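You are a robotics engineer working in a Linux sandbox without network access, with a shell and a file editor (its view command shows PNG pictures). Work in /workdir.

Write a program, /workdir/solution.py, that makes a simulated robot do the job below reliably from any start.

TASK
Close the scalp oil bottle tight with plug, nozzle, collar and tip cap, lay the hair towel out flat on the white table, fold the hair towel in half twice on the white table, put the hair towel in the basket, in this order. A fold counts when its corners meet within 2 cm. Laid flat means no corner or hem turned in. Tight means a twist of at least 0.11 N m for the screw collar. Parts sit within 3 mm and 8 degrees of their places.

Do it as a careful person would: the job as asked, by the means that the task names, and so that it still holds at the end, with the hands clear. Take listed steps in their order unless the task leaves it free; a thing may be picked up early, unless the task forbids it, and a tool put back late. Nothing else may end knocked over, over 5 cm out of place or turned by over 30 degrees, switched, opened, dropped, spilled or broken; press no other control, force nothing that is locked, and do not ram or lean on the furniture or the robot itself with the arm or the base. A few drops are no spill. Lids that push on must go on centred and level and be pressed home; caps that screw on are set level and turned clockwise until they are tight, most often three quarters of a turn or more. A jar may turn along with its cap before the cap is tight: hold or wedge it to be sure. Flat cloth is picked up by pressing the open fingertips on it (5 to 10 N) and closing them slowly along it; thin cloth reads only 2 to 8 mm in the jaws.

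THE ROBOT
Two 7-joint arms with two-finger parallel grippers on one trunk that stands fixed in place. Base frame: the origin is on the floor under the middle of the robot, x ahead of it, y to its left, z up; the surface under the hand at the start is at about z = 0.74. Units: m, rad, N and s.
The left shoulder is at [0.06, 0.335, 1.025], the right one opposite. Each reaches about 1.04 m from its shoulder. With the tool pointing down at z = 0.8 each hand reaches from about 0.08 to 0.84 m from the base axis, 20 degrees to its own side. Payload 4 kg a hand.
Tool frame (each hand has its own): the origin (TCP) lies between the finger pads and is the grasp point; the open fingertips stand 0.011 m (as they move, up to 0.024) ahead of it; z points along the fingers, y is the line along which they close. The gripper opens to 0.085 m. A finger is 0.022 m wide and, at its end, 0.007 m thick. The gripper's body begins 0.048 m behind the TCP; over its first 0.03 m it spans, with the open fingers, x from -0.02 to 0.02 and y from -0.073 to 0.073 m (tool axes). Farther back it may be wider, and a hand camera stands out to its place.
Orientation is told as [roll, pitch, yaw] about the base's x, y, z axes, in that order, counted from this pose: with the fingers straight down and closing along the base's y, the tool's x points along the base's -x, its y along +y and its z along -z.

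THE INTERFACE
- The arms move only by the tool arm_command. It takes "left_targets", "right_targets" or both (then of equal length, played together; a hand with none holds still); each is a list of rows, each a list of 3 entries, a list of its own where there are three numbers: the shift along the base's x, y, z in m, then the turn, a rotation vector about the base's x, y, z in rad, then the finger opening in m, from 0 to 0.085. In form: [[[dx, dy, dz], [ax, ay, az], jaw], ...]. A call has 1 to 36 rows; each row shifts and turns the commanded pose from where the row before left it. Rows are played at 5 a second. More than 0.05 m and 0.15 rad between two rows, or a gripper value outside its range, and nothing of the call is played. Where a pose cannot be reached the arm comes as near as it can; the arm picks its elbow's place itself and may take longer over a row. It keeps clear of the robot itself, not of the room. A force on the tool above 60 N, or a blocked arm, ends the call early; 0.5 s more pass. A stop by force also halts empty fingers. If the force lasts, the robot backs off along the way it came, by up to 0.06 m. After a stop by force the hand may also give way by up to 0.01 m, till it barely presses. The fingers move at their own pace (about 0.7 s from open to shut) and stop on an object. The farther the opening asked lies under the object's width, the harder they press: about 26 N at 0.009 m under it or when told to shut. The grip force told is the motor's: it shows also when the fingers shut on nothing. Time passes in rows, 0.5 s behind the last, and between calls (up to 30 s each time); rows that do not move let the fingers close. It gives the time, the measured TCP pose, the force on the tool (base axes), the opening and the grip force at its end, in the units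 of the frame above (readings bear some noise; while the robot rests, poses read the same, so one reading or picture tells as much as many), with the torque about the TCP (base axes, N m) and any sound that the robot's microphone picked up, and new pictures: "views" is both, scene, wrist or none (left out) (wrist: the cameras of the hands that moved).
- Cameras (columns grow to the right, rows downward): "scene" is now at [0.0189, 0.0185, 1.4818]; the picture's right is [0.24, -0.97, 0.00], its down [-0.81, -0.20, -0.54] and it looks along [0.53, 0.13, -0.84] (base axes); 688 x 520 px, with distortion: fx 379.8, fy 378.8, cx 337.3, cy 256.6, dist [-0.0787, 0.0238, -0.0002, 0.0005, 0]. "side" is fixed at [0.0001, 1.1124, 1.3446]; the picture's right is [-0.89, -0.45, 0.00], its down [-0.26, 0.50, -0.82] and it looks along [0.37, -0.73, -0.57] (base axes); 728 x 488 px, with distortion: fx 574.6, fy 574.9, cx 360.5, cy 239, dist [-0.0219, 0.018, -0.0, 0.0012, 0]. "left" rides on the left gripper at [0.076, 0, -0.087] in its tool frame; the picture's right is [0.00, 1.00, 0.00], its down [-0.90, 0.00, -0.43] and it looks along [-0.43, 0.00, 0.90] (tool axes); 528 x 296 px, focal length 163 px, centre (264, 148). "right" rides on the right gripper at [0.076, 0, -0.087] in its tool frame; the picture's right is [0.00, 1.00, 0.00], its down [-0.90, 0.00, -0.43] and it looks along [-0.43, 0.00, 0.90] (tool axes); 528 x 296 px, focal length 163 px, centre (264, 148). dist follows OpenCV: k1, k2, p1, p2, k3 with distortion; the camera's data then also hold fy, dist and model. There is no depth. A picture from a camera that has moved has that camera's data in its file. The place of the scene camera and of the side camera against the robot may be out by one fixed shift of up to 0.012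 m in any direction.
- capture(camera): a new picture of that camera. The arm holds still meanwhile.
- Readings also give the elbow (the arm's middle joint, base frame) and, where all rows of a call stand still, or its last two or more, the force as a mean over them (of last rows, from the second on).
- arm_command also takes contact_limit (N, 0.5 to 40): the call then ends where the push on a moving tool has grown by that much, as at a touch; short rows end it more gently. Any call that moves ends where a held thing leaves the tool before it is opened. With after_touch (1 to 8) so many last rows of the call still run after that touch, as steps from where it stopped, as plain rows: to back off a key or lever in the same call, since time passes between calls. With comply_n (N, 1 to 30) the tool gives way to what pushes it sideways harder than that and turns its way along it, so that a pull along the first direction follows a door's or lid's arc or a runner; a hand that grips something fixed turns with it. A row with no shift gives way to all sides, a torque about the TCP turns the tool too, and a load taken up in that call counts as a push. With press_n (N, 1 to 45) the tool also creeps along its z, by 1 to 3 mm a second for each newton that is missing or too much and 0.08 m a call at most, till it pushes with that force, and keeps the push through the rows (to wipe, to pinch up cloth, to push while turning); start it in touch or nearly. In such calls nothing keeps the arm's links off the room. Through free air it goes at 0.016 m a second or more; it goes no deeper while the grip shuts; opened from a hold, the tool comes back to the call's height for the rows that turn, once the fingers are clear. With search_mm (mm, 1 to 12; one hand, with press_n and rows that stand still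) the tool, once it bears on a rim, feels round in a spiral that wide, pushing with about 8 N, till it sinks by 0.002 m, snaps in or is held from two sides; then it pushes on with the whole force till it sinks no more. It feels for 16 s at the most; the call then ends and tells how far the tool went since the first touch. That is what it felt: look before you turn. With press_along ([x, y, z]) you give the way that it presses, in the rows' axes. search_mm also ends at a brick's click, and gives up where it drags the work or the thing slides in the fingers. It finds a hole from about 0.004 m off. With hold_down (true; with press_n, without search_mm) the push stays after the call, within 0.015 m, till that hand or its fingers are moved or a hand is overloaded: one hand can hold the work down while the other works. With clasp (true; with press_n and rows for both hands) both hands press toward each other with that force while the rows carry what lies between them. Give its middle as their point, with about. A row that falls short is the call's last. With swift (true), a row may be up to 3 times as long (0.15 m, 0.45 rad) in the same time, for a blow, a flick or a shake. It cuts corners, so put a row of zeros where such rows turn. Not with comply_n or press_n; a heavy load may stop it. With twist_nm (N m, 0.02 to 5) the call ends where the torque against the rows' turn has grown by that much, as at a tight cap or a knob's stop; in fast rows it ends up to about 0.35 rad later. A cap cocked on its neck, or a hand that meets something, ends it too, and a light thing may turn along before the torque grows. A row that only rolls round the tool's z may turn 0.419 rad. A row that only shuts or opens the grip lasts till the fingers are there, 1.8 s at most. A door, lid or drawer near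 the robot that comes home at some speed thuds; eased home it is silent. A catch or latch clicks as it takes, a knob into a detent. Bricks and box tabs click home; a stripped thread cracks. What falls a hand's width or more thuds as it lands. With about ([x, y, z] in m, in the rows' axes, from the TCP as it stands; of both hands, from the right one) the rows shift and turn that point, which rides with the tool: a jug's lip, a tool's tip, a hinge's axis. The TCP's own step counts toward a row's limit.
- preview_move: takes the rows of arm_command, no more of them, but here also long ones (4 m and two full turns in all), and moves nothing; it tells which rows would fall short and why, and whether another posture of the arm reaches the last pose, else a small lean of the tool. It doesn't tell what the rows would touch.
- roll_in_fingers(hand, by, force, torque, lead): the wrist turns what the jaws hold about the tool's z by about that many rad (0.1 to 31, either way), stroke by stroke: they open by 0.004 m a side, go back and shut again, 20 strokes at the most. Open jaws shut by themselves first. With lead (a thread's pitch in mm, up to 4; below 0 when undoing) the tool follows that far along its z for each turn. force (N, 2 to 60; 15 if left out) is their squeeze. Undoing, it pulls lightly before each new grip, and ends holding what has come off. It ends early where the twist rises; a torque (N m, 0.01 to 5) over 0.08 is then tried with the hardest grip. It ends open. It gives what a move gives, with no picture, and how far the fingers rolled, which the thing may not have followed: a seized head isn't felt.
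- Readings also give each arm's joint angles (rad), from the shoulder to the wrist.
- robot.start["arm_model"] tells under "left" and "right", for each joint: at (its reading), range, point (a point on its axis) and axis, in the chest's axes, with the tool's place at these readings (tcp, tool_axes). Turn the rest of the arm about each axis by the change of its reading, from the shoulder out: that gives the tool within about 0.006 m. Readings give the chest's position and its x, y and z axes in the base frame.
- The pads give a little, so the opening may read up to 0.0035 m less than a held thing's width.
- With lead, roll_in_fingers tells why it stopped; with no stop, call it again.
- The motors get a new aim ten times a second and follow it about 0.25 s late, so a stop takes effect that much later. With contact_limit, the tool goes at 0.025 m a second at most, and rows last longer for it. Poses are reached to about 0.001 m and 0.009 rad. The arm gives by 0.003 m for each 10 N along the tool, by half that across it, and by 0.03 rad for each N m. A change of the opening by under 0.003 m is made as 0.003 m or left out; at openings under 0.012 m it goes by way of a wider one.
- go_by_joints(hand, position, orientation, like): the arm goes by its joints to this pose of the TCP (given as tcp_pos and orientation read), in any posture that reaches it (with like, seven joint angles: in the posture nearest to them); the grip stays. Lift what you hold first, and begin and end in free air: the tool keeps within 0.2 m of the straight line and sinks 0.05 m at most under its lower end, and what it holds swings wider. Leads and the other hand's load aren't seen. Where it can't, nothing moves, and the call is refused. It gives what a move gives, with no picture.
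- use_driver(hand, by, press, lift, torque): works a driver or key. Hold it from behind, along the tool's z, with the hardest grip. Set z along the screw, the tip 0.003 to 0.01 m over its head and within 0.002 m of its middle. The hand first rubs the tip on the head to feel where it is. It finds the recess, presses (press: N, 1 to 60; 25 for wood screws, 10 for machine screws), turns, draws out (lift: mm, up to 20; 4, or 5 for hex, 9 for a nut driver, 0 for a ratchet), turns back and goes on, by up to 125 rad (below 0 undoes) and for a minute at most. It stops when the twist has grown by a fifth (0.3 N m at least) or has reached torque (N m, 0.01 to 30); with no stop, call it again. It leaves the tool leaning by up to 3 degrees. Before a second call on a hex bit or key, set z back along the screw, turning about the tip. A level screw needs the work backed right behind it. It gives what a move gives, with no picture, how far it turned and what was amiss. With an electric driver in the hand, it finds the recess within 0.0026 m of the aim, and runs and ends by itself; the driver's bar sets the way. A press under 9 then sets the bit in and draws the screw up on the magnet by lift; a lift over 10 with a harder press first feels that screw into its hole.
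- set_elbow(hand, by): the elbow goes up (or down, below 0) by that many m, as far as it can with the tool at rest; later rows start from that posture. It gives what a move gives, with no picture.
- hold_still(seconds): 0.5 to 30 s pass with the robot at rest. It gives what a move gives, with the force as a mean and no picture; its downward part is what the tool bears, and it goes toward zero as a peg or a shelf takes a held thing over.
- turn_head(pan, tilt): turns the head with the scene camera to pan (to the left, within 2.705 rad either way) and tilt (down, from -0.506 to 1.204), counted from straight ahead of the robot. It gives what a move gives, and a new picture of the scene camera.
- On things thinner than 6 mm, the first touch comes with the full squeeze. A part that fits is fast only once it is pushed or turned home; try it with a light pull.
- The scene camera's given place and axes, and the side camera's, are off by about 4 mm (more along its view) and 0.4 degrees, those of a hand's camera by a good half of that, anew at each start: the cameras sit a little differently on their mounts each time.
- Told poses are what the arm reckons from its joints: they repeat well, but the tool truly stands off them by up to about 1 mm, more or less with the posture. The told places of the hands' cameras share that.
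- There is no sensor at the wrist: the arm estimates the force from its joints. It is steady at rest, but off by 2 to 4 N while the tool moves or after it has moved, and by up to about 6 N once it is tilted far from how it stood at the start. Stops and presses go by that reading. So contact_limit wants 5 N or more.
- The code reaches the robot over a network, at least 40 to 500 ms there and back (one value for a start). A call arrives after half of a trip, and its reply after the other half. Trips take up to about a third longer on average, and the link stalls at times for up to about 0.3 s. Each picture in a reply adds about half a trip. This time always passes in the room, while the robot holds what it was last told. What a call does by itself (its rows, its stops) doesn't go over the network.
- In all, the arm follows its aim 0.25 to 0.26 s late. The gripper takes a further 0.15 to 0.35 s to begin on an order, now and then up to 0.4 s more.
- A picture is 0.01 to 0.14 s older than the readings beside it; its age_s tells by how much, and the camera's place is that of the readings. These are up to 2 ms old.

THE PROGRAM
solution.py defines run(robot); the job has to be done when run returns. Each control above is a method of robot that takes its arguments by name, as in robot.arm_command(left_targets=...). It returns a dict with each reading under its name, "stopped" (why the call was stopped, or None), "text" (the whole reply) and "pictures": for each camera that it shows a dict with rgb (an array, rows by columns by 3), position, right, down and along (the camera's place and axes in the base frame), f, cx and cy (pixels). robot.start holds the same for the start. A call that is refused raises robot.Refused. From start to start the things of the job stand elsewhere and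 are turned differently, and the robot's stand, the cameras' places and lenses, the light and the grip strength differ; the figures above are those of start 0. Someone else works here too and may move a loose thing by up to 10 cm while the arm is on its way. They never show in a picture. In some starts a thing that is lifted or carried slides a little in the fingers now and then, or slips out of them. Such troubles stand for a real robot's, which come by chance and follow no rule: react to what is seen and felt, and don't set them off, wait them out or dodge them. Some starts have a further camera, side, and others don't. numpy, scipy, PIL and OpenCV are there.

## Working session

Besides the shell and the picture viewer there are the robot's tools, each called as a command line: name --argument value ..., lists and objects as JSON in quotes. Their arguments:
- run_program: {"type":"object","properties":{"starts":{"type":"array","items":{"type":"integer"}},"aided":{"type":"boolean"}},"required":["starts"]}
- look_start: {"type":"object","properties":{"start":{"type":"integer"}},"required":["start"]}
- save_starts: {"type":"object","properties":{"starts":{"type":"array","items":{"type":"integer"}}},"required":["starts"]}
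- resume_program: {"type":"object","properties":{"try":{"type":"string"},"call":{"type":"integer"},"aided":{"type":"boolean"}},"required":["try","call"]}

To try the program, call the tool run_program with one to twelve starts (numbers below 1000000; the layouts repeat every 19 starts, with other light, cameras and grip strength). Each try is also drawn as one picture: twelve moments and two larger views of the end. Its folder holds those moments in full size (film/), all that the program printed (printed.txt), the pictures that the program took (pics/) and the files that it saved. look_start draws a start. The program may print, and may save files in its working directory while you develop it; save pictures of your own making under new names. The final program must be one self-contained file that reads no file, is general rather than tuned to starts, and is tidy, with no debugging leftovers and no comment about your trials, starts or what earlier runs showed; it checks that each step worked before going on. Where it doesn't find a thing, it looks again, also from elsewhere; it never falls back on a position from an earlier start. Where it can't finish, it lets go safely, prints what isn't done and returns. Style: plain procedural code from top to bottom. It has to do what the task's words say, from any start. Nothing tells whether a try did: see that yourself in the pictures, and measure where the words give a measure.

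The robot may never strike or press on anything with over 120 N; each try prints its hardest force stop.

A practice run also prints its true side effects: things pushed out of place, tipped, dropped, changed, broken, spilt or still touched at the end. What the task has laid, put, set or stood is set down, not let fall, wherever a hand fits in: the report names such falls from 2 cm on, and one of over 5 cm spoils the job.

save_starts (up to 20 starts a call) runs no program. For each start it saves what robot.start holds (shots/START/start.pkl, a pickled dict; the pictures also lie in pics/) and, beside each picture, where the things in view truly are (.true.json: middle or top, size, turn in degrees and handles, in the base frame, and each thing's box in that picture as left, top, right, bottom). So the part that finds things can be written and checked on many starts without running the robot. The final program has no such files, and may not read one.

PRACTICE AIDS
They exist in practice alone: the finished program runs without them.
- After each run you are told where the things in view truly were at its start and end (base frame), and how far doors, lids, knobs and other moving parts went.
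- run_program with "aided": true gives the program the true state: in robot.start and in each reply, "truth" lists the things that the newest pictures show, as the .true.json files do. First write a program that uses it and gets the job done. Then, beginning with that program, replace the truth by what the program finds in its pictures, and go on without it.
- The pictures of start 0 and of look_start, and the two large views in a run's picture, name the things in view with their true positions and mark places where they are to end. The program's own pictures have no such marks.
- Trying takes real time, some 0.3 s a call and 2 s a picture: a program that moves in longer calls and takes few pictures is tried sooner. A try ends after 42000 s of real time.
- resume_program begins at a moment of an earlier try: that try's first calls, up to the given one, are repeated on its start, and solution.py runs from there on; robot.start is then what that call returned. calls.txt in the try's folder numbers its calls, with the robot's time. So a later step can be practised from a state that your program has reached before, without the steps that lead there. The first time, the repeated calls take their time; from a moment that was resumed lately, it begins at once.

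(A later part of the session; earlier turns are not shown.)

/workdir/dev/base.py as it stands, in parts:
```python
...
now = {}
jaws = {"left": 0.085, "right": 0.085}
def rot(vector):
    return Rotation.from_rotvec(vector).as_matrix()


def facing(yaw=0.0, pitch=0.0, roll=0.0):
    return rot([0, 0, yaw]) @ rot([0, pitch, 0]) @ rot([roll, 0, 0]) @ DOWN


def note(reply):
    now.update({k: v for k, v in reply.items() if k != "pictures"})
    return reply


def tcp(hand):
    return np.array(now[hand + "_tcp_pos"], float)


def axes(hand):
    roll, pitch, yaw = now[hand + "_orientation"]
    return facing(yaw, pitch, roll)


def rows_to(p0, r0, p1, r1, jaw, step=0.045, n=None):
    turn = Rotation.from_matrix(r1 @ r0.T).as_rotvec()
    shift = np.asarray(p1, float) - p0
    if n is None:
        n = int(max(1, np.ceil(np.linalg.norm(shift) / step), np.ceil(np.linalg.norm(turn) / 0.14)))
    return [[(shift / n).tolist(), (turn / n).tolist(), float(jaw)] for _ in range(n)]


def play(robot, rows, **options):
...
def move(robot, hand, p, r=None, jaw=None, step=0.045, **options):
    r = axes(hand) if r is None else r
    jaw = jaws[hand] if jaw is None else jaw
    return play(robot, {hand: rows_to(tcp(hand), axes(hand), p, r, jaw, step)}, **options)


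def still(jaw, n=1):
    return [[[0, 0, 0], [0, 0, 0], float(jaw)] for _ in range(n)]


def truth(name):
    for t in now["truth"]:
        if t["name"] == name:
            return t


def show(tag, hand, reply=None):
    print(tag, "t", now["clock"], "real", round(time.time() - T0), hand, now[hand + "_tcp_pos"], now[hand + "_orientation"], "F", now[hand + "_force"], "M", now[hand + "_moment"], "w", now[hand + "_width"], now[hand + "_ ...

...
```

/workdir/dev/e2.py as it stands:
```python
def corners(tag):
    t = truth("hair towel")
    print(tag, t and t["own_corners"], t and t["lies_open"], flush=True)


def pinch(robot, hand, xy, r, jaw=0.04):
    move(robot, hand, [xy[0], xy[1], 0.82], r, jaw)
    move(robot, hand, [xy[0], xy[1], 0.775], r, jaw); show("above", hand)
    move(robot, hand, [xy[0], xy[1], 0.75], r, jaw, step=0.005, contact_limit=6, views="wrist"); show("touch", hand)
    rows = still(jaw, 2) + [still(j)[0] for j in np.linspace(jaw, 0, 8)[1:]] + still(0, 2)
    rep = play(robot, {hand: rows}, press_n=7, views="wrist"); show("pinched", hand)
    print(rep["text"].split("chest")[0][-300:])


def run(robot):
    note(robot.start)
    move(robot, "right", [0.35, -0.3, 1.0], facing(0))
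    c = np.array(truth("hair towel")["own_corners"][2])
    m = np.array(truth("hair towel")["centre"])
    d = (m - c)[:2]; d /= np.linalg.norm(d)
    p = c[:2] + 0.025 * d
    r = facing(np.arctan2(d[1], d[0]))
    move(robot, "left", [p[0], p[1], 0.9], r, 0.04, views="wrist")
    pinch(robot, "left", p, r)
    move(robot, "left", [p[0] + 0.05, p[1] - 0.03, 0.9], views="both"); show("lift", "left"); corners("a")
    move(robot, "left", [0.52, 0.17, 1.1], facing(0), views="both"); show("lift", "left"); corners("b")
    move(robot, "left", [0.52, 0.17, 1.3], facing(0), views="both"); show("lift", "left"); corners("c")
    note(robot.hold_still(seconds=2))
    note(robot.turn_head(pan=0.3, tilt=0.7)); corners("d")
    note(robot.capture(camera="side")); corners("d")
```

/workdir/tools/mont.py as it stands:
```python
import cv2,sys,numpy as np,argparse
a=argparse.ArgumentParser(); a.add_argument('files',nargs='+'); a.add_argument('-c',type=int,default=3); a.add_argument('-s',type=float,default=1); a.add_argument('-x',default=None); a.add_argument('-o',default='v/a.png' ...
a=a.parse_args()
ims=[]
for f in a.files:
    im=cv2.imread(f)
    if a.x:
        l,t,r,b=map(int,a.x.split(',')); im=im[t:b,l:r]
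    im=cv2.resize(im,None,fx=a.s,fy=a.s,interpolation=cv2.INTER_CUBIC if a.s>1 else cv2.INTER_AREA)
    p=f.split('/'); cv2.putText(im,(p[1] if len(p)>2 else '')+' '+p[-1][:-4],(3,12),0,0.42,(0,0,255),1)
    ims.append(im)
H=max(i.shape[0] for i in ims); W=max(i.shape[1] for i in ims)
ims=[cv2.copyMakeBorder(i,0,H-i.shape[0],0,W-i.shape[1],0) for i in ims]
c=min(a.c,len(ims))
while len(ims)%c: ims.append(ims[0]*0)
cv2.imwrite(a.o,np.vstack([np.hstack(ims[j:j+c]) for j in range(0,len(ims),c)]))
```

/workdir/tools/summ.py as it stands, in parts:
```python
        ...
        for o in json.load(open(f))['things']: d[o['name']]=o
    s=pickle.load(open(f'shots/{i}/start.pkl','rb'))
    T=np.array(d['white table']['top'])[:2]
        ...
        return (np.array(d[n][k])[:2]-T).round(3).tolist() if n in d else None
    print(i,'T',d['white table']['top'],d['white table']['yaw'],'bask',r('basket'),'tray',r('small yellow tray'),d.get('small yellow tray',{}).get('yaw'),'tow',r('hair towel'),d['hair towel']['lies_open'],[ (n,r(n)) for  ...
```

View /workdir/v/a.png

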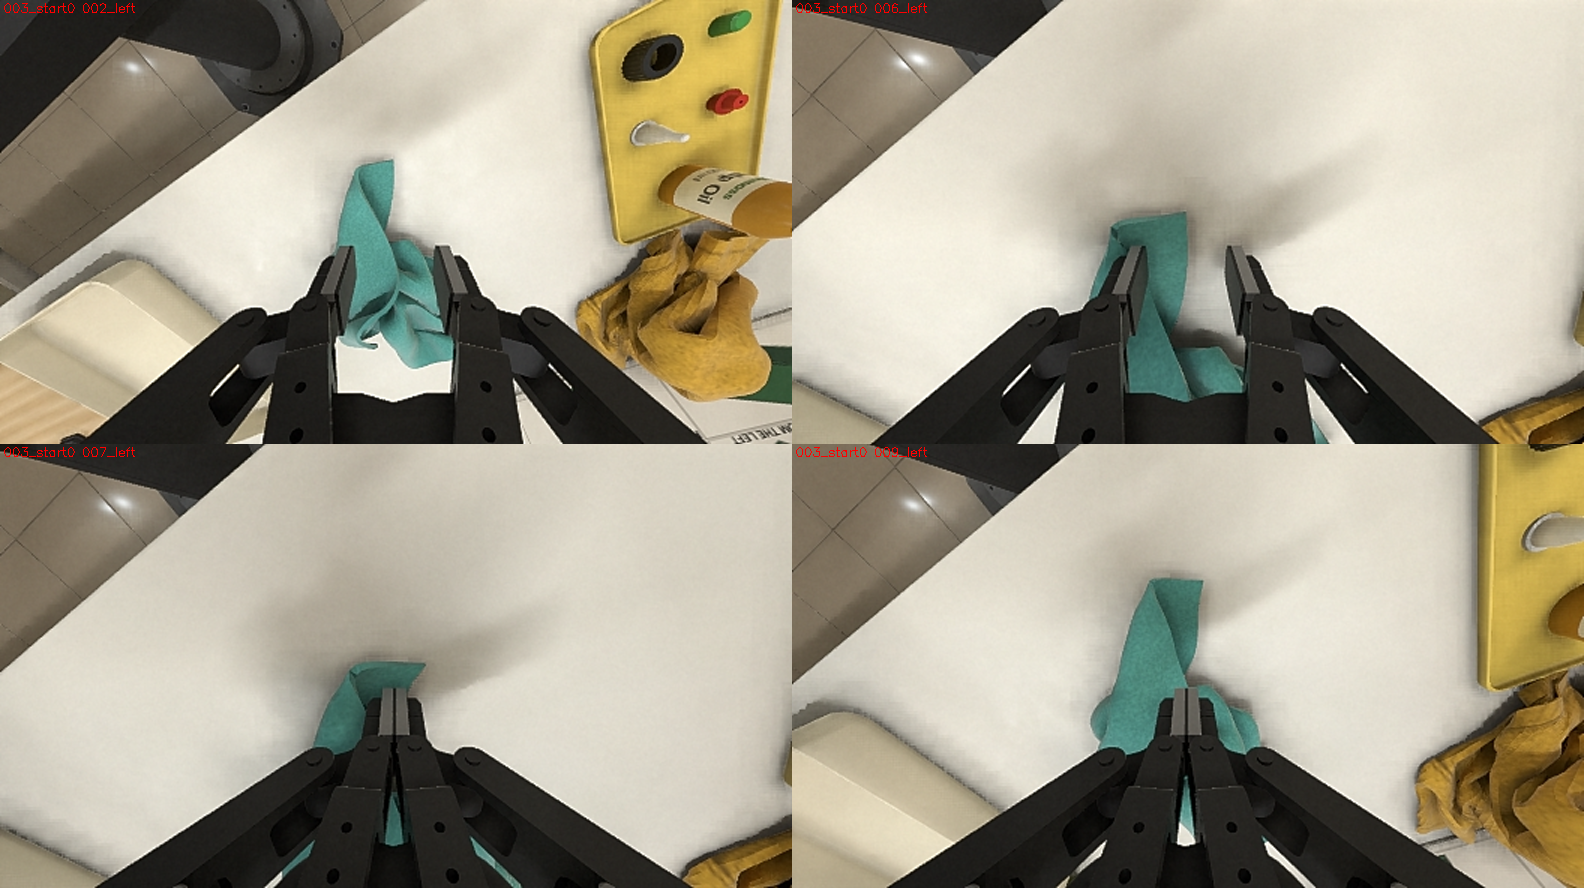

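```bash
cd /workdir; python3 - <<'E'
import pickle
m={}
for i in range(19):
    s=pickle.load(open(f'shots/{i}/start.pkl','rb')); m[i]=s['left_tcp_pos'][:2]
open('dev/ids.py','w').write('IDS = '+repr(m)+'''

def start_id(robot):
    p = np.array(robot.start["left_tcp_pos"][:2])
    return min(IDS, key=lambda i: np.linalg.norm(p - IDS[i]))
''')
E
python3 - <<'E'
s=open('/workdir/dev/e2.py').read()
s=s[:s.index('def run')]+'''def run(robot):
    note(robot.start)
    k = start_id(robot)
    move(robot, "right", [0.35, -0.3, 1.0], facing(0))
    c = np.array(truth("hair towel")["own_corners"][2])
    m = np.array(truth("hair towel")["centre"])
    along, side, yaw, jaw = {0: (0.02, -0.02, -0.52, 0.03), 6: (0.025, -0.022, -0.52, 0.06), 16: (0.025, -0.015, -1.3, 0.03)}[k]
    p = c[:2] + along * np.array([0.87, -0.5]) + side * np.array([0.5, 0.87])
    r = facing(yaw)
    move(robot, "left", [p[0], p[1], 0.9], r, jaw)
    pinch(robot, "left", p, r, jaw)
    move(robot, "left", [p[0] + 0.05, p[1] - 0.03, 0.9], views="wrist"); show("lift", "left"); corners("a")
    if now["left_width"] < 0.0005:
        return
    move(robot, "left", [0.52, 0.17, 1.1], facing(0), views="both"); show("lift", "left"); corners("b")
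    move(robot, "left", [0.55, 0.17, 1.3], facing(0, -1.0), views="both"); show("lift", "left"); corners("c")
    note(robot.hold_still(seconds=2))
    note(robot.turn_head(pan=0.3, tilt=0.7)); corners("d")
    note(robot.capture(camera="side")); corners("d")
'''
open('/workdir/dev/e2.py','w').write(s.replace('    print(rep["text"].split("chest")[0][-300:])\n',''))
E
cat dev/base.py dev/ids.py dev/e2.py > solution.py
```

```text
(no output)
```

run_program --starts '[0,6,16]' --aided true

```text
start 0: the program ran to its end; ended at 29 s after 12 calls; force stops 0; side effects: hair towel is still touched; picture: runs/004_start0/film.png
truly, at the start (base frame, m): scalp oil bottle middle [0.564, 0.478, 0.794], turned -93.0 degrees; nozzle middle [0.492, 0.452, 0.763], turned -93.0 degrees; drip plug middle [0.496, 0.51, 0.753], turned -93.0 degrees; screw collar middle [0.431, 0.457, 0.753], turned -93.0 degrees; tip cap middle [0.436, 0.513, 0.752], turned -93.0 degrees; hair towel middle [0.529, 0.164, 0.766], its own corners [[0.596, 0.236, 0.743], [0.527, 0.178, 0.743], [0.398, 0.239, 0.743], [0.573, 0.116, 0.783]], 20% lying open; white table top [0.665, 0.172, 0.74], turned 90.0 degrees; towel basket top [0.495, -0.188, 0.744], turned -90.0 degrees; small yellow tray middle [0.504, 0.481, 0.745], turned -93.0 degrees; yellow t-shirt middle [0.722, 0.433, 0.772], its own corners (two of the hem, then the upper outer ends) [[0.801, 0.437, 0.741], [0.729, 0.429, 0.741], [0.673, 0.531, 0.741], [0.777, 0.356, 0.741]], the middle of its top edge [0.638, 0.456, 0.745], 21% lying open; basket middle [0.495, -0.188, 0.762], turned -90.0 degrees
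truly, at the end (base frame, m): scalp oil bottle middle [0.564, 0.478, 0.794], turned -93.0 degrees; nozzle middle [0.492, 0.452, 0.763], turned -93.0 degrees; drip plug middle [0.496, 0.51, 0.753], turned -93.0 degrees; screw collar middle [0.431, 0.457, 0.753], turned -93.0 degrees; tip cap middle [0.436, 0.513, 0.752], turned -93.0 degrees; hair towel middle [0.594, 0.167, 1.066], its own corners [[0.58, 0.112, 0.812], [0.581, 0.179, 0.87], [0.552, 0.211, 1.266], [0.531, 0.174, 1.131]], 10% lying open; white table top [0.665, 0.172, 0.74], turned 90.0 degrees; towel basket top [0.495, -0.188, 0.744], turned -90.0 degrees; basket middle [0.495, -0.188, 0.762], turned -90.0 degrees; brush cushion middle [0.583, -0.547, 0.746], turned -5.0 degrees
above t 8.2 real 23 left [0.4056, 0.2121, 0.7756] [0.005, 0.007, -0.525] F [-0.6, 0.9, 1.0] M [-0.04, -0.16, 0.08] w 0.0304 0.1 stop None
touch t 9.7 real 38 left [0.4058, 0.2104, 0.7692] [-0.005, -0.003, -0.527] F [-0.7, 0.8, 4.7] M [-0.39, -0.16, 0.02] w 0.0212 1.0 stop stopped in row 4 (left hand): the force on the tool changed by as much as was asked; the commanded pose now lies on the row's line, as far along as the tool got
pinched t 17.9 real 114 left [0.4059, 0.2103, 0.7692] [-0.005, -0.005, -0.522] F [-1.9, 0.9, 7.0] M [-0.32, -0.36, -0.02] w 0.0052 4.4 stop None
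lift t 19.5 real 131 left [0.4554, 0.1827, 0.8976] [0.002, 0.002, -0.519] F [-0.5, 1.9, 1.7] M [-0.21, -0.08, -0.05] w 0.0023 26.4 stop None
a [[0.596, 0.236, 0.743], [0.527, 0.178, 0.743], [0.45, 0.227, 0.843], [0.587, 0.09, 0.754]] 0.18
lift t 22.1 real 156 left [0.5196, 0.1705, 1.0995] [-0.002, -0.007, -0.004] F [1.1, 2.1, -0.2] M [-0.12, 0.0, -0.16] w 0.0023 26.2 stop None
b [[0.599, 0.231, 0.762], [0.525, 0.178, 0.743], [0.494, 0.212, 1.057], [0.492, 0.171, 0.894]] 0.13
lift t 24.6 real 178 left [0.5492, 0.1702, 1.3007] [-0.007, -0.998, 0.014] F [1.2, -2.6, -0.6] M [0.25, -0.11, 0.29] w 0.0023 25.4 stop None
c [[0.573, 0.12, 0.812], [0.603, 0.196, 0.87], [0.552, 0.211, 1.266], [0.543, 0.174, 1.129]] 0.1
d [[0.571, 0.102, 0.813], [0.572, 0.171, 0.87], [0.552, 0.211, 1.266], [0.528, 0.176, 1.132]] 0.1
d [[0.578, 0.108, 0.812], [0.579, 0.176, 0.869], [0.552, 0.211, 1.266], [0.53, 0.176, 1.131]] 0.1

start 6: the program ran to its end; ended at 25 s after 12 calls; force stops 0; side effects: hair towel is still touched; picture: runs/004_start6/film.png
truly, at the start (base frame, m): scalp oil bottle middle [0.557, 0.481, 0.794], turned -91.0 degrees; nozzle middle [0.487, 0.452, 0.763], turned -91.0 degrees; drip plug middle [0.488, 0.51, 0.753], turned -91.0 degrees; screw collar middle [0.425, 0.455, 0.753], turned -91.0 degrees; tip cap middle [0.428, 0.511, 0.752], turned -91.0 degrees; hair towel middle [0.529, 0.164, 0.766], its own corners [[0.596, 0.236, 0.743], [0.527, 0.178, 0.743], [0.398, 0.239, 0.743], [0.573, 0.116, 0.783]], 20% lying open; white table top [0.665, 0.172, 0.74], turned 90.0 degrees; towel basket top [0.495, -0.188, 0.744], turned -90.0 degrees; basket middle [0.495, -0.188, 0.762], turned -90.0 degrees; small yellow tray middle [0.497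, 0.482, 0.745], turned -91.0 degrees
truly, at the end (base frame, m): scalp oil bottle middle [0.557, 0.481, 0.794], turned -91.0 degrees; nozzle middle [0.487, 0.452, 0.763], turned -91.0 degrees; drip plug middle [0.488, 0.51, 0.753], turned -91.0 degrees; screw collar middle [0.425, 0.455, 0.753], turned -91.0 degrees; tip cap middle [0.428, 0.511, 0.752], turned -91.0 degrees; hair towel middle [0.589, 0.167, 1.115], its own corners [[0.565, 0.142, 0.858], [0.549, 0.17, 0.94], [0.556, 0.172, 1.271], [0.543, 0.199, 1.165]], 9% lying open; white table top [0.665, 0.172, 0.74], turned 90.0 degrees; towel basket top [0.495, -0.188, 0.744], turned -90.0 degrees; basket middle [0.495, -0.188, 0.762], turned -90.0 degrees; brush cushion middle [0.584, -0.547, 0.746], turned -5.0 degrees
above t 8.1 real 23 left [0.4084, 0.2078, 0.7742] [-0.003, 0.004, -0.52] F [-0.4, 0.4, 0.0] M [0.12, -0.08, 0.03] w 0.0605 0.0 stop None
touch t 9.8 real 34 left [0.4088, 0.2084, 0.7589] [-0.002, 0.004, -0.522] F [-1.1, -0.1, 1.9] M [0.06, -0.03, 0.04] w 0.0605 0.1 stop stopped in row 5 (left hand): the force on the tool changed by as much as was asked; the commanded pose now lies on the row's line, as far along as the tool got
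pinched t 14.2 real 71 left [0.4099, 0.2065, 0.7644] [0.003, -0.002, -0.517] F [-0.7, -0.8, 7.0] M [0.19, -0.09, -0.01] w 0.0055 28.6 stop None
lift t 16.5 real 94 left [0.4576, 0.1786, 0.896] [0.005, 0.003, -0.516] F [-0.8, 0.7, 0.1] M [-0.04, -0.04, 0.06] w 0.0055 28.1 stop None
a [[0.597, 0.237, 0.743], [0.524, 0.18, 0.744], [0.441, 0.19, 0.875], [0.584, 0.114, 0.754]] 0.17
lift t 18.4 real 116 left [0.5198, 0.1702, 1.1004] [-0.002, -0.002, -0.007] F [-1.3, 0.6, -0.2] M [0.06, -0.09, -0.13] w 0.0055 27.7 stop None
b [[0.604, 0.236, 0.756], [0.523, 0.181, 0.743], [0.499, 0.172, 1.079], [0.521, 0.205, 0.924]] 0.12
lift t 20.8 real 144 left [0.5497, 0.1703, 1.3] [-0.002, -0.999, 0.002] F [-3.4, -3.3, -0.9] M [0.15, -0.28, 0.35] w 0.0055 27.9 stop None
c [[0.563, 0.129, 0.859], [0.547, 0.161, 0.942], [0.556, 0.172, 1.271], [0.542, 0.201, 1.166]] 0.09
d [[0.567, 0.144, 0.858], [0.549, 0.175, 0.94], [0.556, 0.172, 1.271], [0.544, 0.197, 1.165]] 0.09
d [[0.565, 0.144, 0.858], [0.55, 0.172, 0.94], [0.556, 0.172, 1.271], [0.543, 0.199, 1.165]] 0.09

start 16: the program ran to its end; ended at 31 s after 12 calls; force stops 0; side effects: hair towel is still touched; picture: runs/004_start16/film.png
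truly, at the start (base frame, m): scalp oil bottle middle [0.516, 0.475, 0.794], turned -85.0 degrees; nozzle middle [0.449, 0.439, 0.763], turned -85.0 degrees; drip plug middle [0.444, 0.497, 0.753], turned -85.0 degrees; screw collar middle [0.387, 0.435, 0.753], turned -85.0 degrees; tip cap middle [0.384, 0.491, 0.752], turned -85.0 degrees; hair towel middle [0.529, 0.164, 0.766], its own corners [[0.596, 0.236, 0.743], [0.527, 0.178, 0.743], [0.398, 0.239, 0.743], [0.573, 0.116, 0.783]], 20% lying open; white table top [0.665, 0.172, 0.74], turned 90.0 degrees; towel basket top [0.495, -0.188, 0.744], turned -90.0 degrees; small yellow tray middle [0.456, 0.47, 0.745], turned -85.0 degrees; basket middle [0.495, -0.188, 0.762], turned -90.0 degrees
truly, at the end (base frame, m): scalp oil bottle middle [0.516, 0.475, 0.794], turned -85.0 degrees; nozzle middle [0.449, 0.439, 0.763], turned -85.0 degrees; drip plug middle [0.444, 0.497, 0.753], turned -85.0 degrees; screw collar middle [0.387, 0.435, 0.753], turned -85.0 degrees; tip cap middle [0.384, 0.491, 0.752], turned -85.0 degrees; hair towel middle [0.588, 0.179, 1.053], its own corners [[0.639, 0.173, 0.8], [0.578, 0.16, 0.86], [0.552, 0.15, 1.247], [0.593, 0.137, 1.102]], 11% lying open; white table top [0.665, 0.172, 0.74], turned 90.0 degrees; towel basket top [0.495, -0.188, 0.744], turned -90.0 degrees; basket middle [0.495, -0.188, 0.762], turned -90.0 degrees; brush cushion middle [0.583, -0.547, 0.746], turned -5.0 degrees
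above t 8.2 real 23 left [0.4128, 0.214, 0.7757] [0.003, 0.002, -1.298] F [-1.3, -0.1, 1.8] M [0.01, -0.16, -0.02] w 0.0304 0.1 stop None
touch t 9.7 real 37 left [0.4132, 0.2132, 0.7685] [-0.002, -0.002, -1.304] F [-2.3, 0.5, 3.3] M [-0.08, -0.34, -0.09] w 0.0304 0.3 stop stopped in row 4 (left hand): the force on the tool changed by as much as was asked; the commanded pose now lies on the row's line, as far along as the tool got
pinched t 18.6 real 123 left [0.4124, 0.2134, 0.7685] [-0.004, -0.004, -1.302] F [-1.6, 0.9, 8.1] M [0.11, -0.07, -0.11] w 0.0035 12.2 stop None
lift t 20.4 real 143 left [0.4628, 0.1832, 0.898] [-0.003, -0.003, -1.304] F [-0.8, 0.2, -1.2] M [-0.13, -0.13, 0.02] w 0.0032 10.8 stop None
a [[0.596, 0.236, 0.743], [0.527, 0.178, 0.743], [0.455, 0.208, 0.881], [0.588, 0.102, 0.763]] 0.18
lift t 23.6 real 172 left [0.5193, 0.1699, 1.1] [0.0, 0.002, -0.004] F [-0.9, 0.0, -0.5] M [0.02, -0.18, -0.1] w 0.0029 9.7 stop None
b [[0.596, 0.236, 0.743], [0.526, 0.178, 0.743], [0.499, 0.192, 1.037], [0.503, 0.122, 0.88]] 0.11
lift t 26.2 real 195 left [0.5493, 0.1714, 1.2999] [-0.002, -0.998, 0.009] F [-3.7, -2.1, -3.3] M [0.34, -0.71, 0.11] w 0.0029 9.6 stop None
c [[0.647, 0.195, 0.803], [0.595, 0.167, 0.86], [0.552, 0.152, 1.247], [0.593, 0.135, 1.102]] 0.11
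d [[0.637, 0.164, 0.8], [0.577, 0.154, 0.86], [0.552, 0.15, 1.247], [0.592, 0.135, 1.102]] 0.11
d [[0.637, 0.168, 0.8], [0.576, 0.157, 0.86], [0.552, 0.15, 1.247], [0.592, 0.136, 1.102]] 0.11
```

```bash
cd /workdir; python3 tools/mont.py runs/004_start0/pics/*{007_left,009_left,013_scene,014_side}.png runs/004_start6/pics/*{013_scene,014_side}.png -c 3 -s 0.9; ls runs/004_start0/pics/
```

```text
000_left.json
000_left.png
000_right.json
000_right.png
000_scene.json
000_scene.png
000_side.json
000_side.png
006_left.json
006_left.png
007_left.json
007_left.png
009_left.json
009_left.png
010_left.json
010_left.png
010_scene.json
010_scene.png
011_left.json
011_left.png
011_scene.json
011_scene.png
013_scene.json
013_scene.png
014_side.json
014_side.png
```

View /workdir/v/a.png

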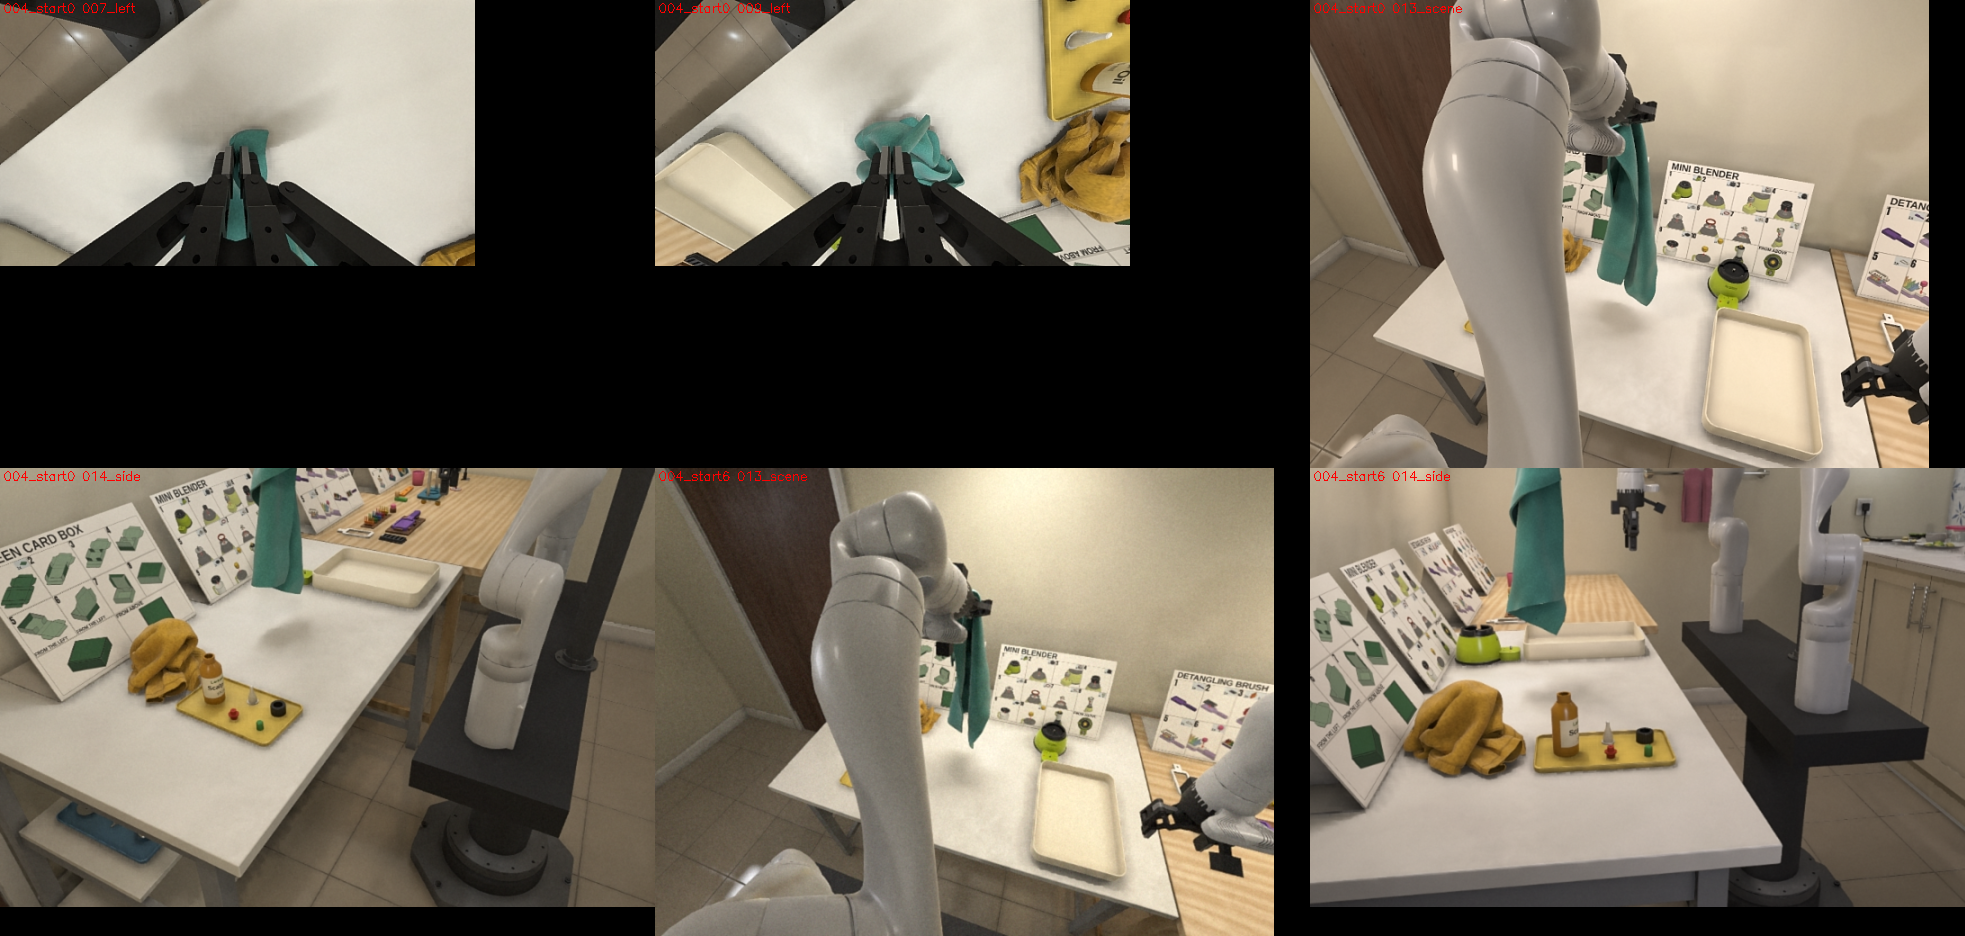

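```bash
cd /workdir; cat >> dev/base.py <<'E'


SHOULDER = {"left": np.array([0.06, 0.335, 1.025]), "right": np.array([0.06, -0.335, 1.025])}


def reachable(hand, p, r):
    upper, fore, wrist = 0.421, 0.314, 0.31
    line = np.asarray(p) - wrist * r[:, 2] - SHOULDER[hand]
    span = np.linalg.norm(line)
    if span > 0.715 or span < 0.27:
        return False
    line /= span
    up = np.array([0, 0, 1.0]) - line[2] * line
    a = (upper ** 2 - fore ** 2 + span ** 2) / (2 * span)
    elbow = a * line + np.sqrt(upper ** 2 - a ** 2) * up / np.linalg.norm(up)
    return np.arccos((span * line - elbow) @ r[:, 2] / fore) < 1.9


def leaning(hand, p, yaw, least=0.0):
    out = (np.asarray(p) - SHOULDER[hand])[:2]
    out /= np.linalg.norm(out)
    for lean in np.arange(least, 1.6, 0.03):
        r = rot(lean * np.array([out[1], -out[0], 0])) @ facing(yaw)
        if reachable(hand, p, r):
            break
    return r


def path_rows(hand, poses, step=0.045):
    p, r, rows = tcp(hand), axes(hand), []
    for q, s in poses:
        rows.append((p, r, np.asarray(q, float), s))
        p, r = np.asarray(q, float), s
    return rows


def travel(robot, paths, step=0.045, jaw=None, **options):
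    legs = {h: path_rows(h, poses) for h, poses in paths.items()}
    rows = {h: [] for h in paths}
    for i in range(len(next(iter(legs.values())))):
        n = max(len(rows_to(*legs[h][i], 0, step)) for h in paths)
        for h in paths:
            rows[h] += rows_to(*legs[h][i], jaws[h] if jaw is None else jaw, n=n)
    return play(robot, rows, **options)
E
cat > dev/cl.py <<'E'

def corners(tag):
    t = truth("hair towel")
    print(tag, t and t["own_corners"], t and t["lies_open"], flush=True)
    return t and np.array(t["own_corners"])


def pinch(robot, hand, xy, r, jaw=0.04, press=7):
    travel(robot, {hand: [([xy[0], xy[1], 0.82], r), ([xy[0], xy[1], 0.775], r)]}, jaw=jaw)
    move(robot, hand, [xy[0], xy[1], 0.75], r, jaw, step=0.005, contact_limit=6, views="wrist"); show("touch", hand)
    rows = still(jaw, 1) + [still(j)[0] for j in np.linspace(jaw, 0.014, 4)[1:]] + still(0, 2)
    rep = play(robot, {hand: rows}, press_n=press, views="wrist"); show("pinched", hand)
E
cat > dev/e3.py <<'E'

def run(robot):
    note(robot.start)
    jaws["left"] = 0
    L = lambda p, yaw=0: (p, leaning("left", p, yaw))
    travel(robot, {"left": [L([0.45, 0.08, 1.27]), L([0.45, 0.08, 1.27])]}, views="scene"); show("hang", "left"); corners("h")
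    travel(robot, {"left": [L([0.43, 0.06, 1.2]), L([0.55, 0.15, 1.03]), L([0.72, 0.26, 0.90])]}, views="scene"); show("laid", "left"); c = corners("l")
    p = [c[0][0], c[0][1], 0.92]
    travel(robot, {"right": [(p, facing(0.6))]}, views="both"); show("look", "right"); c = corners("l")
E
cat dev/base.py dev/ids.py dev/cl.py dev/e3.py > solution.py; cat runs/004_start0/calls.txt
cat > tools/ortho.py <<'E'
import cv2,json,sys,numpy as np
def load(f):
    c={k:(np.array(v) if isinstance(v,list) else v) for k,v in json.load(open(f[:-4]+'.json')).items()}
    c['rgb']=cv2.imread(f)[:,:,::-1].copy(); return c
def project(c,P):
    d=P-c['position']; z=d@c['along']; x=d@c['right']/z; y=d@c['down']/z
    if 'dist' in c:
        k1,k2,p1,p2,k3=c['dist']; r=x*x+y*y; s=1+k1*r+k2*r*r+k3*r**3
        x,y=x*s+2*p1*x*y+p2*(r+2*x*x),y*s+p1*(r+2*y*y)+2*p2*x*y
    return np.stack([np.where(z>0,c['cx']+c['f']*x,-9),c['cy']+c.get('fy',c['f'])*y],-1)
def ortho(c,x0=0.25,x1=1.05,y0=-0.4,y1=0.7,res=0.0015,z=0.742):
    X,Y=np.meshgrid(np.arange(x1,x0,-res),np.arange(y1,y0,-res),indexing='ij')
    uv=project(c,np.stack([X,Y,X*0+z],-1)).astype(np.float32)
    im=cv2.remap(c['rgb'][:,:,::-1].copy(),uv[...,0],uv[...,1],cv2.INTER_LINEAR)
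    for x in np.arange(np.ceil(x0*10)/10,x1,.1):
        v=int((x1-x)/res); cv2.putText(im,'%.1f'%x,(0,v+4),0,.4,(0,0,255))
        for y in np.arange(np.ceil(y0*10)/10,y1,.1): cv2.circle(im,(int((y1-y)/res),v),1,(0,0,255),-1)
    for y in np.arange(np.ceil(y0*10)/10,y1,.1): cv2.putText(im,'%.1f'%y,(int((y1-y)/res)-10,10),0,.4,(0,0,255))
    return im
if __name__=='__main__':
    cv2.imwrite('v/a.png',np.hstack([ortho(load(f)) for f in sys.argv[1:]]))
E
python3 tools/ortho.py runs/002_start0/pics/015_scene.png runs/002_start0/pics/012_left.png || ls runs/002_start0/pics/
```

```text
1 2.4 s arm_command
2 5.4 s arm_command
3 7.3 s arm_command
4 8.2 s arm_command
5 9.7 s arm_command
6 17.9 s arm_command
7 19.5 s arm_command
8 22.1 s arm_command
9 24.6 s arm_command
10 27.5 s hold_still
11 28.9 s turn_head
12 29.2 s capture
```

View /workdir/v/a.png

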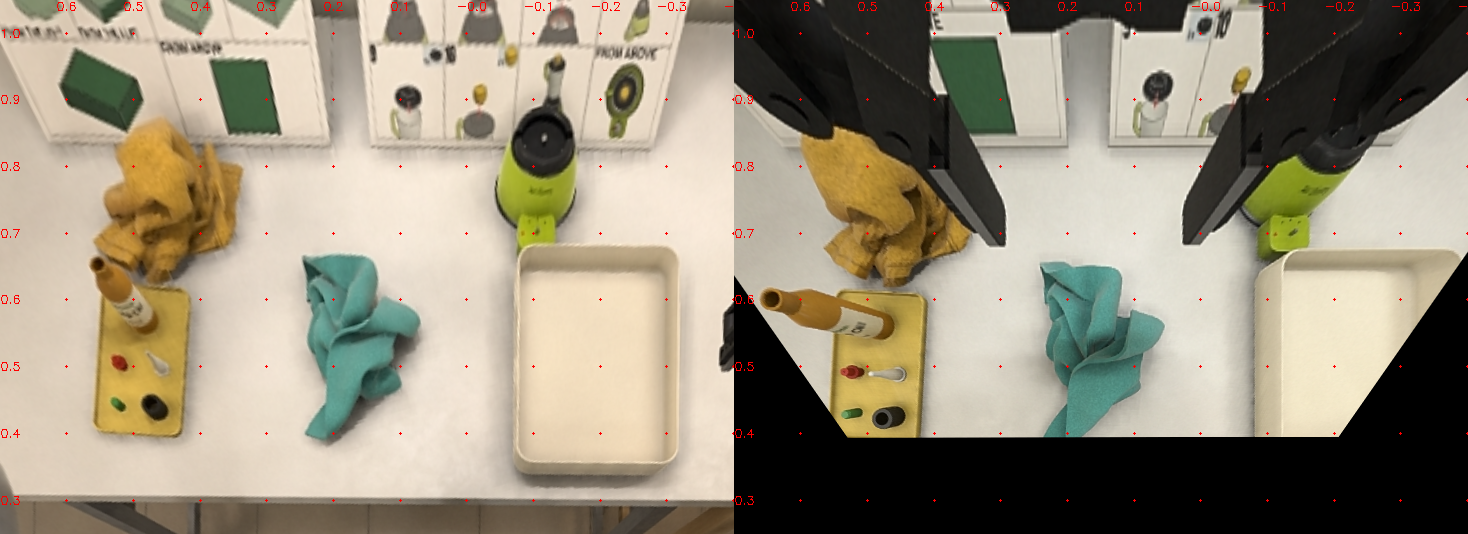

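resume_program --try "004_start0" --call 8 --aided true

```text
start 0: the program ran to its end; ended at 28 s after 3 calls; force stops 0; side effects: hair towel is still touched; picture: runs/005_start0/film.png
truly, at the start (base frame, m): scalp oil bottle middle [0.564, 0.478, 0.794], turned -93.0 degrees; nozzle middle [0.492, 0.452, 0.763], turned -93.0 degrees; drip plug middle [0.496, 0.51, 0.753], turned -93.0 degrees; screw collar middle [0.431, 0.457, 0.753], turned -93.0 degrees; tip cap middle [0.436, 0.513, 0.752], turned -93.0 degrees; hair towel middle [0.529, 0.164, 0.766], its own corners [[0.596, 0.236, 0.743], [0.527, 0.178, 0.743], [0.398, 0.239, 0.743], [0.573, 0.116, 0.783]], 20% lying open; white table top [0.665, 0.172, 0.74], turned 90.0 degrees; towel basket top [0.495, -0.188, 0.744], turned -90.0 degrees; small yellow tray middle [0.504, 0.481, 0.745], turned -93.0 degrees; yellow t-shirt middle [0.722, 0.433, 0.772], its own corners (two of the hem, then the upper outer ends) [[0.801, 0.437, 0.741], [0.729, 0.429, 0.741], [0.673, 0.531, 0.741], [0.777, 0.356, 0.741]], the middle of its top edge [0.638, 0.456, 0.745], 21% lying open; basket middle [0.495, -0.188, 0.762], turned -90.0 degrees
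truly, at the end (base frame, m): scalp oil bottle middle [0.564, 0.478, 0.794], turned -93.0 degrees; nozzle middle [0.492, 0.452, 0.763], turned -93.0 degrees; drip plug middle [0.496, 0.51, 0.753], turned -93.0 degrees; screw collar middle [0.431, 0.457, 0.753], turned -93.0 degrees; tip cap middle [0.436, 0.513, 0.752], turned -93.0 degrees; hair towel middle [0.5, 0.104, 0.953], its own corners [[0.497, 0.019, 0.743], [0.492, 0.124, 0.756], [0.44, 0.141, 1.177], [0.448, 0.103, 1.015]], 11% lying open; towel basket top [0.495, -0.188, 0.744], turned -90.0 degrees; basket middle [0.495, -0.188, 0.762], turned -90.0 degrees; mini blender base middle [0.739, -0.103, 0.782], turned -90.0 degrees; leaflet middle [0.924, -0.068, 0.873], turned -90.0 degrees
hang t 23.9 real 147 left [0.4677, 0.1059, 1.2224] [-0.072, -0.112, 0.005] F [0.7, 1.4, -0.9] M [-0.17, 0.05, -0.14] w 0.0023 25.9 stop None
h [[0.505, -0.006, 0.743], [0.442, 0.042, 0.769], [0.445, 0.143, 1.173], [0.431, 0.096, 1.024]] 0.11
laid t 24.8 real 156 left [0.4648, 0.1028, 1.2187] [-0.063, -0.106, -0.004] F [0.1, -0.5, -0.5] M [0.13, -0.04, 0.01] w 0.0023 25.6 stop None
l [[0.5, 0.017, 0.743], [0.504, 0.096, 0.757], [0.44, 0.141, 1.176], [0.448, 0.131, 1.015]] 0.1
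look t 28.0 real 182 right [0.5003, 0.0163, 0.9207] [-0.002, -0.003, 0.595] F [2.4, -1.0, -0.5] M [0.22, 0.47, 0.09] w 0.0852 0.0 stop None
l [[0.497, 0.019, 0.743], [0.484, 0.125, 0.756], [0.44, 0.141, 1.178], [0.444, 0.111, 1.016]] 0.11
```

```bash
cd /workdir; cat > dev/e4.py <<'E'

def brief(reply):
    return [l for l in reply["text"].split("\n") if not any(l.startswith(k) for k in ("clock", "left_", "right_", "chest", "head"))]

def run(robot):
    note(robot.start)
    jaws["left"] = 0
    print(now["left_joint angles"])
    for p, pitch in (([0.45, 0.08, 1.27], -0.15), ([0.45, 0.08, 1.27], -0.5), ([0.45, 0.08, 1.27], -0.9), ([0.85, 0.1, 0.77], -0.3)):
        rep = robot.preview_move(left_targets=rows_to(tcp("left"), axes("left"), p, facing(0, pitch), 0))
        print({k: v for k, v in rep.items() if k not in ("pictures", "truth", "text")}.keys(), brief(rep))
    L = lambda p, yaw=0: (p, leaning("left", p, yaw))
    rep = travel(robot, {"left": [L([0.45, 0.08, 1.27])]}); show("hang", "left"); print(brief(rep), now["left_joint angles"])
E
cat dev/base.py dev/ids.py dev/cl.py dev/e4.py > solution.py
```

```text
(no output)
```

resume_program --try "004_start0" --call 8 --aided true

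```text
start 0: the program ran to its end; ended at 25 s after 5 calls; force stops 0; side effects: hair towel is still touched; picture: runs/006_start0/film.png
truly, at the start (base frame, m): scalp oil bottle middle [0.564, 0.478, 0.794], turned -93.0 degrees; nozzle middle [0.492, 0.452, 0.763], turned -93.0 degrees; drip plug middle [0.496, 0.51, 0.753], turned -93.0 degrees; screw collar middle [0.431, 0.457, 0.753], turned -93.0 degrees; tip cap middle [0.436, 0.513, 0.752], turned -93.0 degrees; hair towel middle [0.529, 0.164, 0.766], its own corners [[0.596, 0.236, 0.743], [0.527, 0.178, 0.743], [0.398, 0.239, 0.743], [0.573, 0.116, 0.783]], 20% lying open; white table top [0.665, 0.172, 0.74], turned 90.0 degrees; towel basket top [0.495, -0.188, 0.744], turned -90.0 degrees; small yellow tray middle [0.504, 0.481, 0.745], turned -93.0 degrees; yellow t-shirt middle [0.722, 0.433, 0.772], its own corners (two of the hem, then the upper outer ends) [[0.801, 0.437, 0.741], [0.729, 0.429, 0.741], [0.673, 0.531, 0.741], [0.777, 0.356, 0.741]], the middle of its top edge [0.638, 0.456, 0.745], 21% lying open; basket middle [0.495, -0.188, 0.762], turned -90.0 degrees
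truly, at the end (base frame, m): scalp oil bottle middle [0.564, 0.478, 0.794], turned -93.0 degrees; nozzle middle [0.492, 0.452, 0.763], turned -93.0 degrees; drip plug middle [0.496, 0.51, 0.753], turned -93.0 degrees; screw collar middle [0.431, 0.457, 0.753], turned -93.0 degrees; tip cap middle [0.436, 0.513, 0.752], turned -93.0 degrees; hair towel middle [0.483, 0.082, 0.958], its own corners [[0.505, -0.008, 0.743], [0.43, 0.053, 0.768], [0.444, 0.143, 1.177], [0.432, 0.106, 1.025]], 11% lying open; white table top [0.665, 0.172, 0.74], turned 90.0 degrees; towel basket top [0.495, -0.188, 0.744], turned -90.0 degrees; basket middle [0.495, -0.188, 0.762], turned -90.0 degrees; brush cushion middle [0.583, -0.547, 0.746], turned -5.0 degrees
[0.927, 0.565, 1.138, 1.183, -0.513, 1.676, -3.056]
dict_keys(['stopped', 'left hand would fall short']) ['left hand would fall short: row 4, 5 (row 4: joint 6, 7 at its end (1 is at the shoulder); short by 0.022 m and 0.017 rad; another posture of the arm reaches the last pose)']
dict_keys(['stopped', 'every row is in reach']) ['every row is in reach']
dict_keys(['stopped', 'every row is in reach']) ['every row is in reach']
dict_keys(['stopped', 'left hand would fall short']) ['left hand would fall short: row 9, 10, 11 (row 9: joint 7 at its end (1 is at the shoulder); short by 0.008 m and 0.0 rad; another posture of the arm reaches the last pose)']
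hang t 24.6 real 43 left [0.4681, 0.1054, 1.222] [-0.072, -0.112, 0.005] F [0.5, 1.0, -1.5] M [-0.17, -0.01, -0.04] w 0.0023 25.9 stop None
['left hand out of reach, approached as far as the arm can: row 4 (row 4: joint 6, 7 at its end (1 is at the shoulder); short by 0.017 m and 0.017 rad)', "left joints allow a turn about the tool's z of: [6.283, 0.0]"] [1.173, 0.641, 1.759, 0.956, -0.878, 2.054, -3.065]
```

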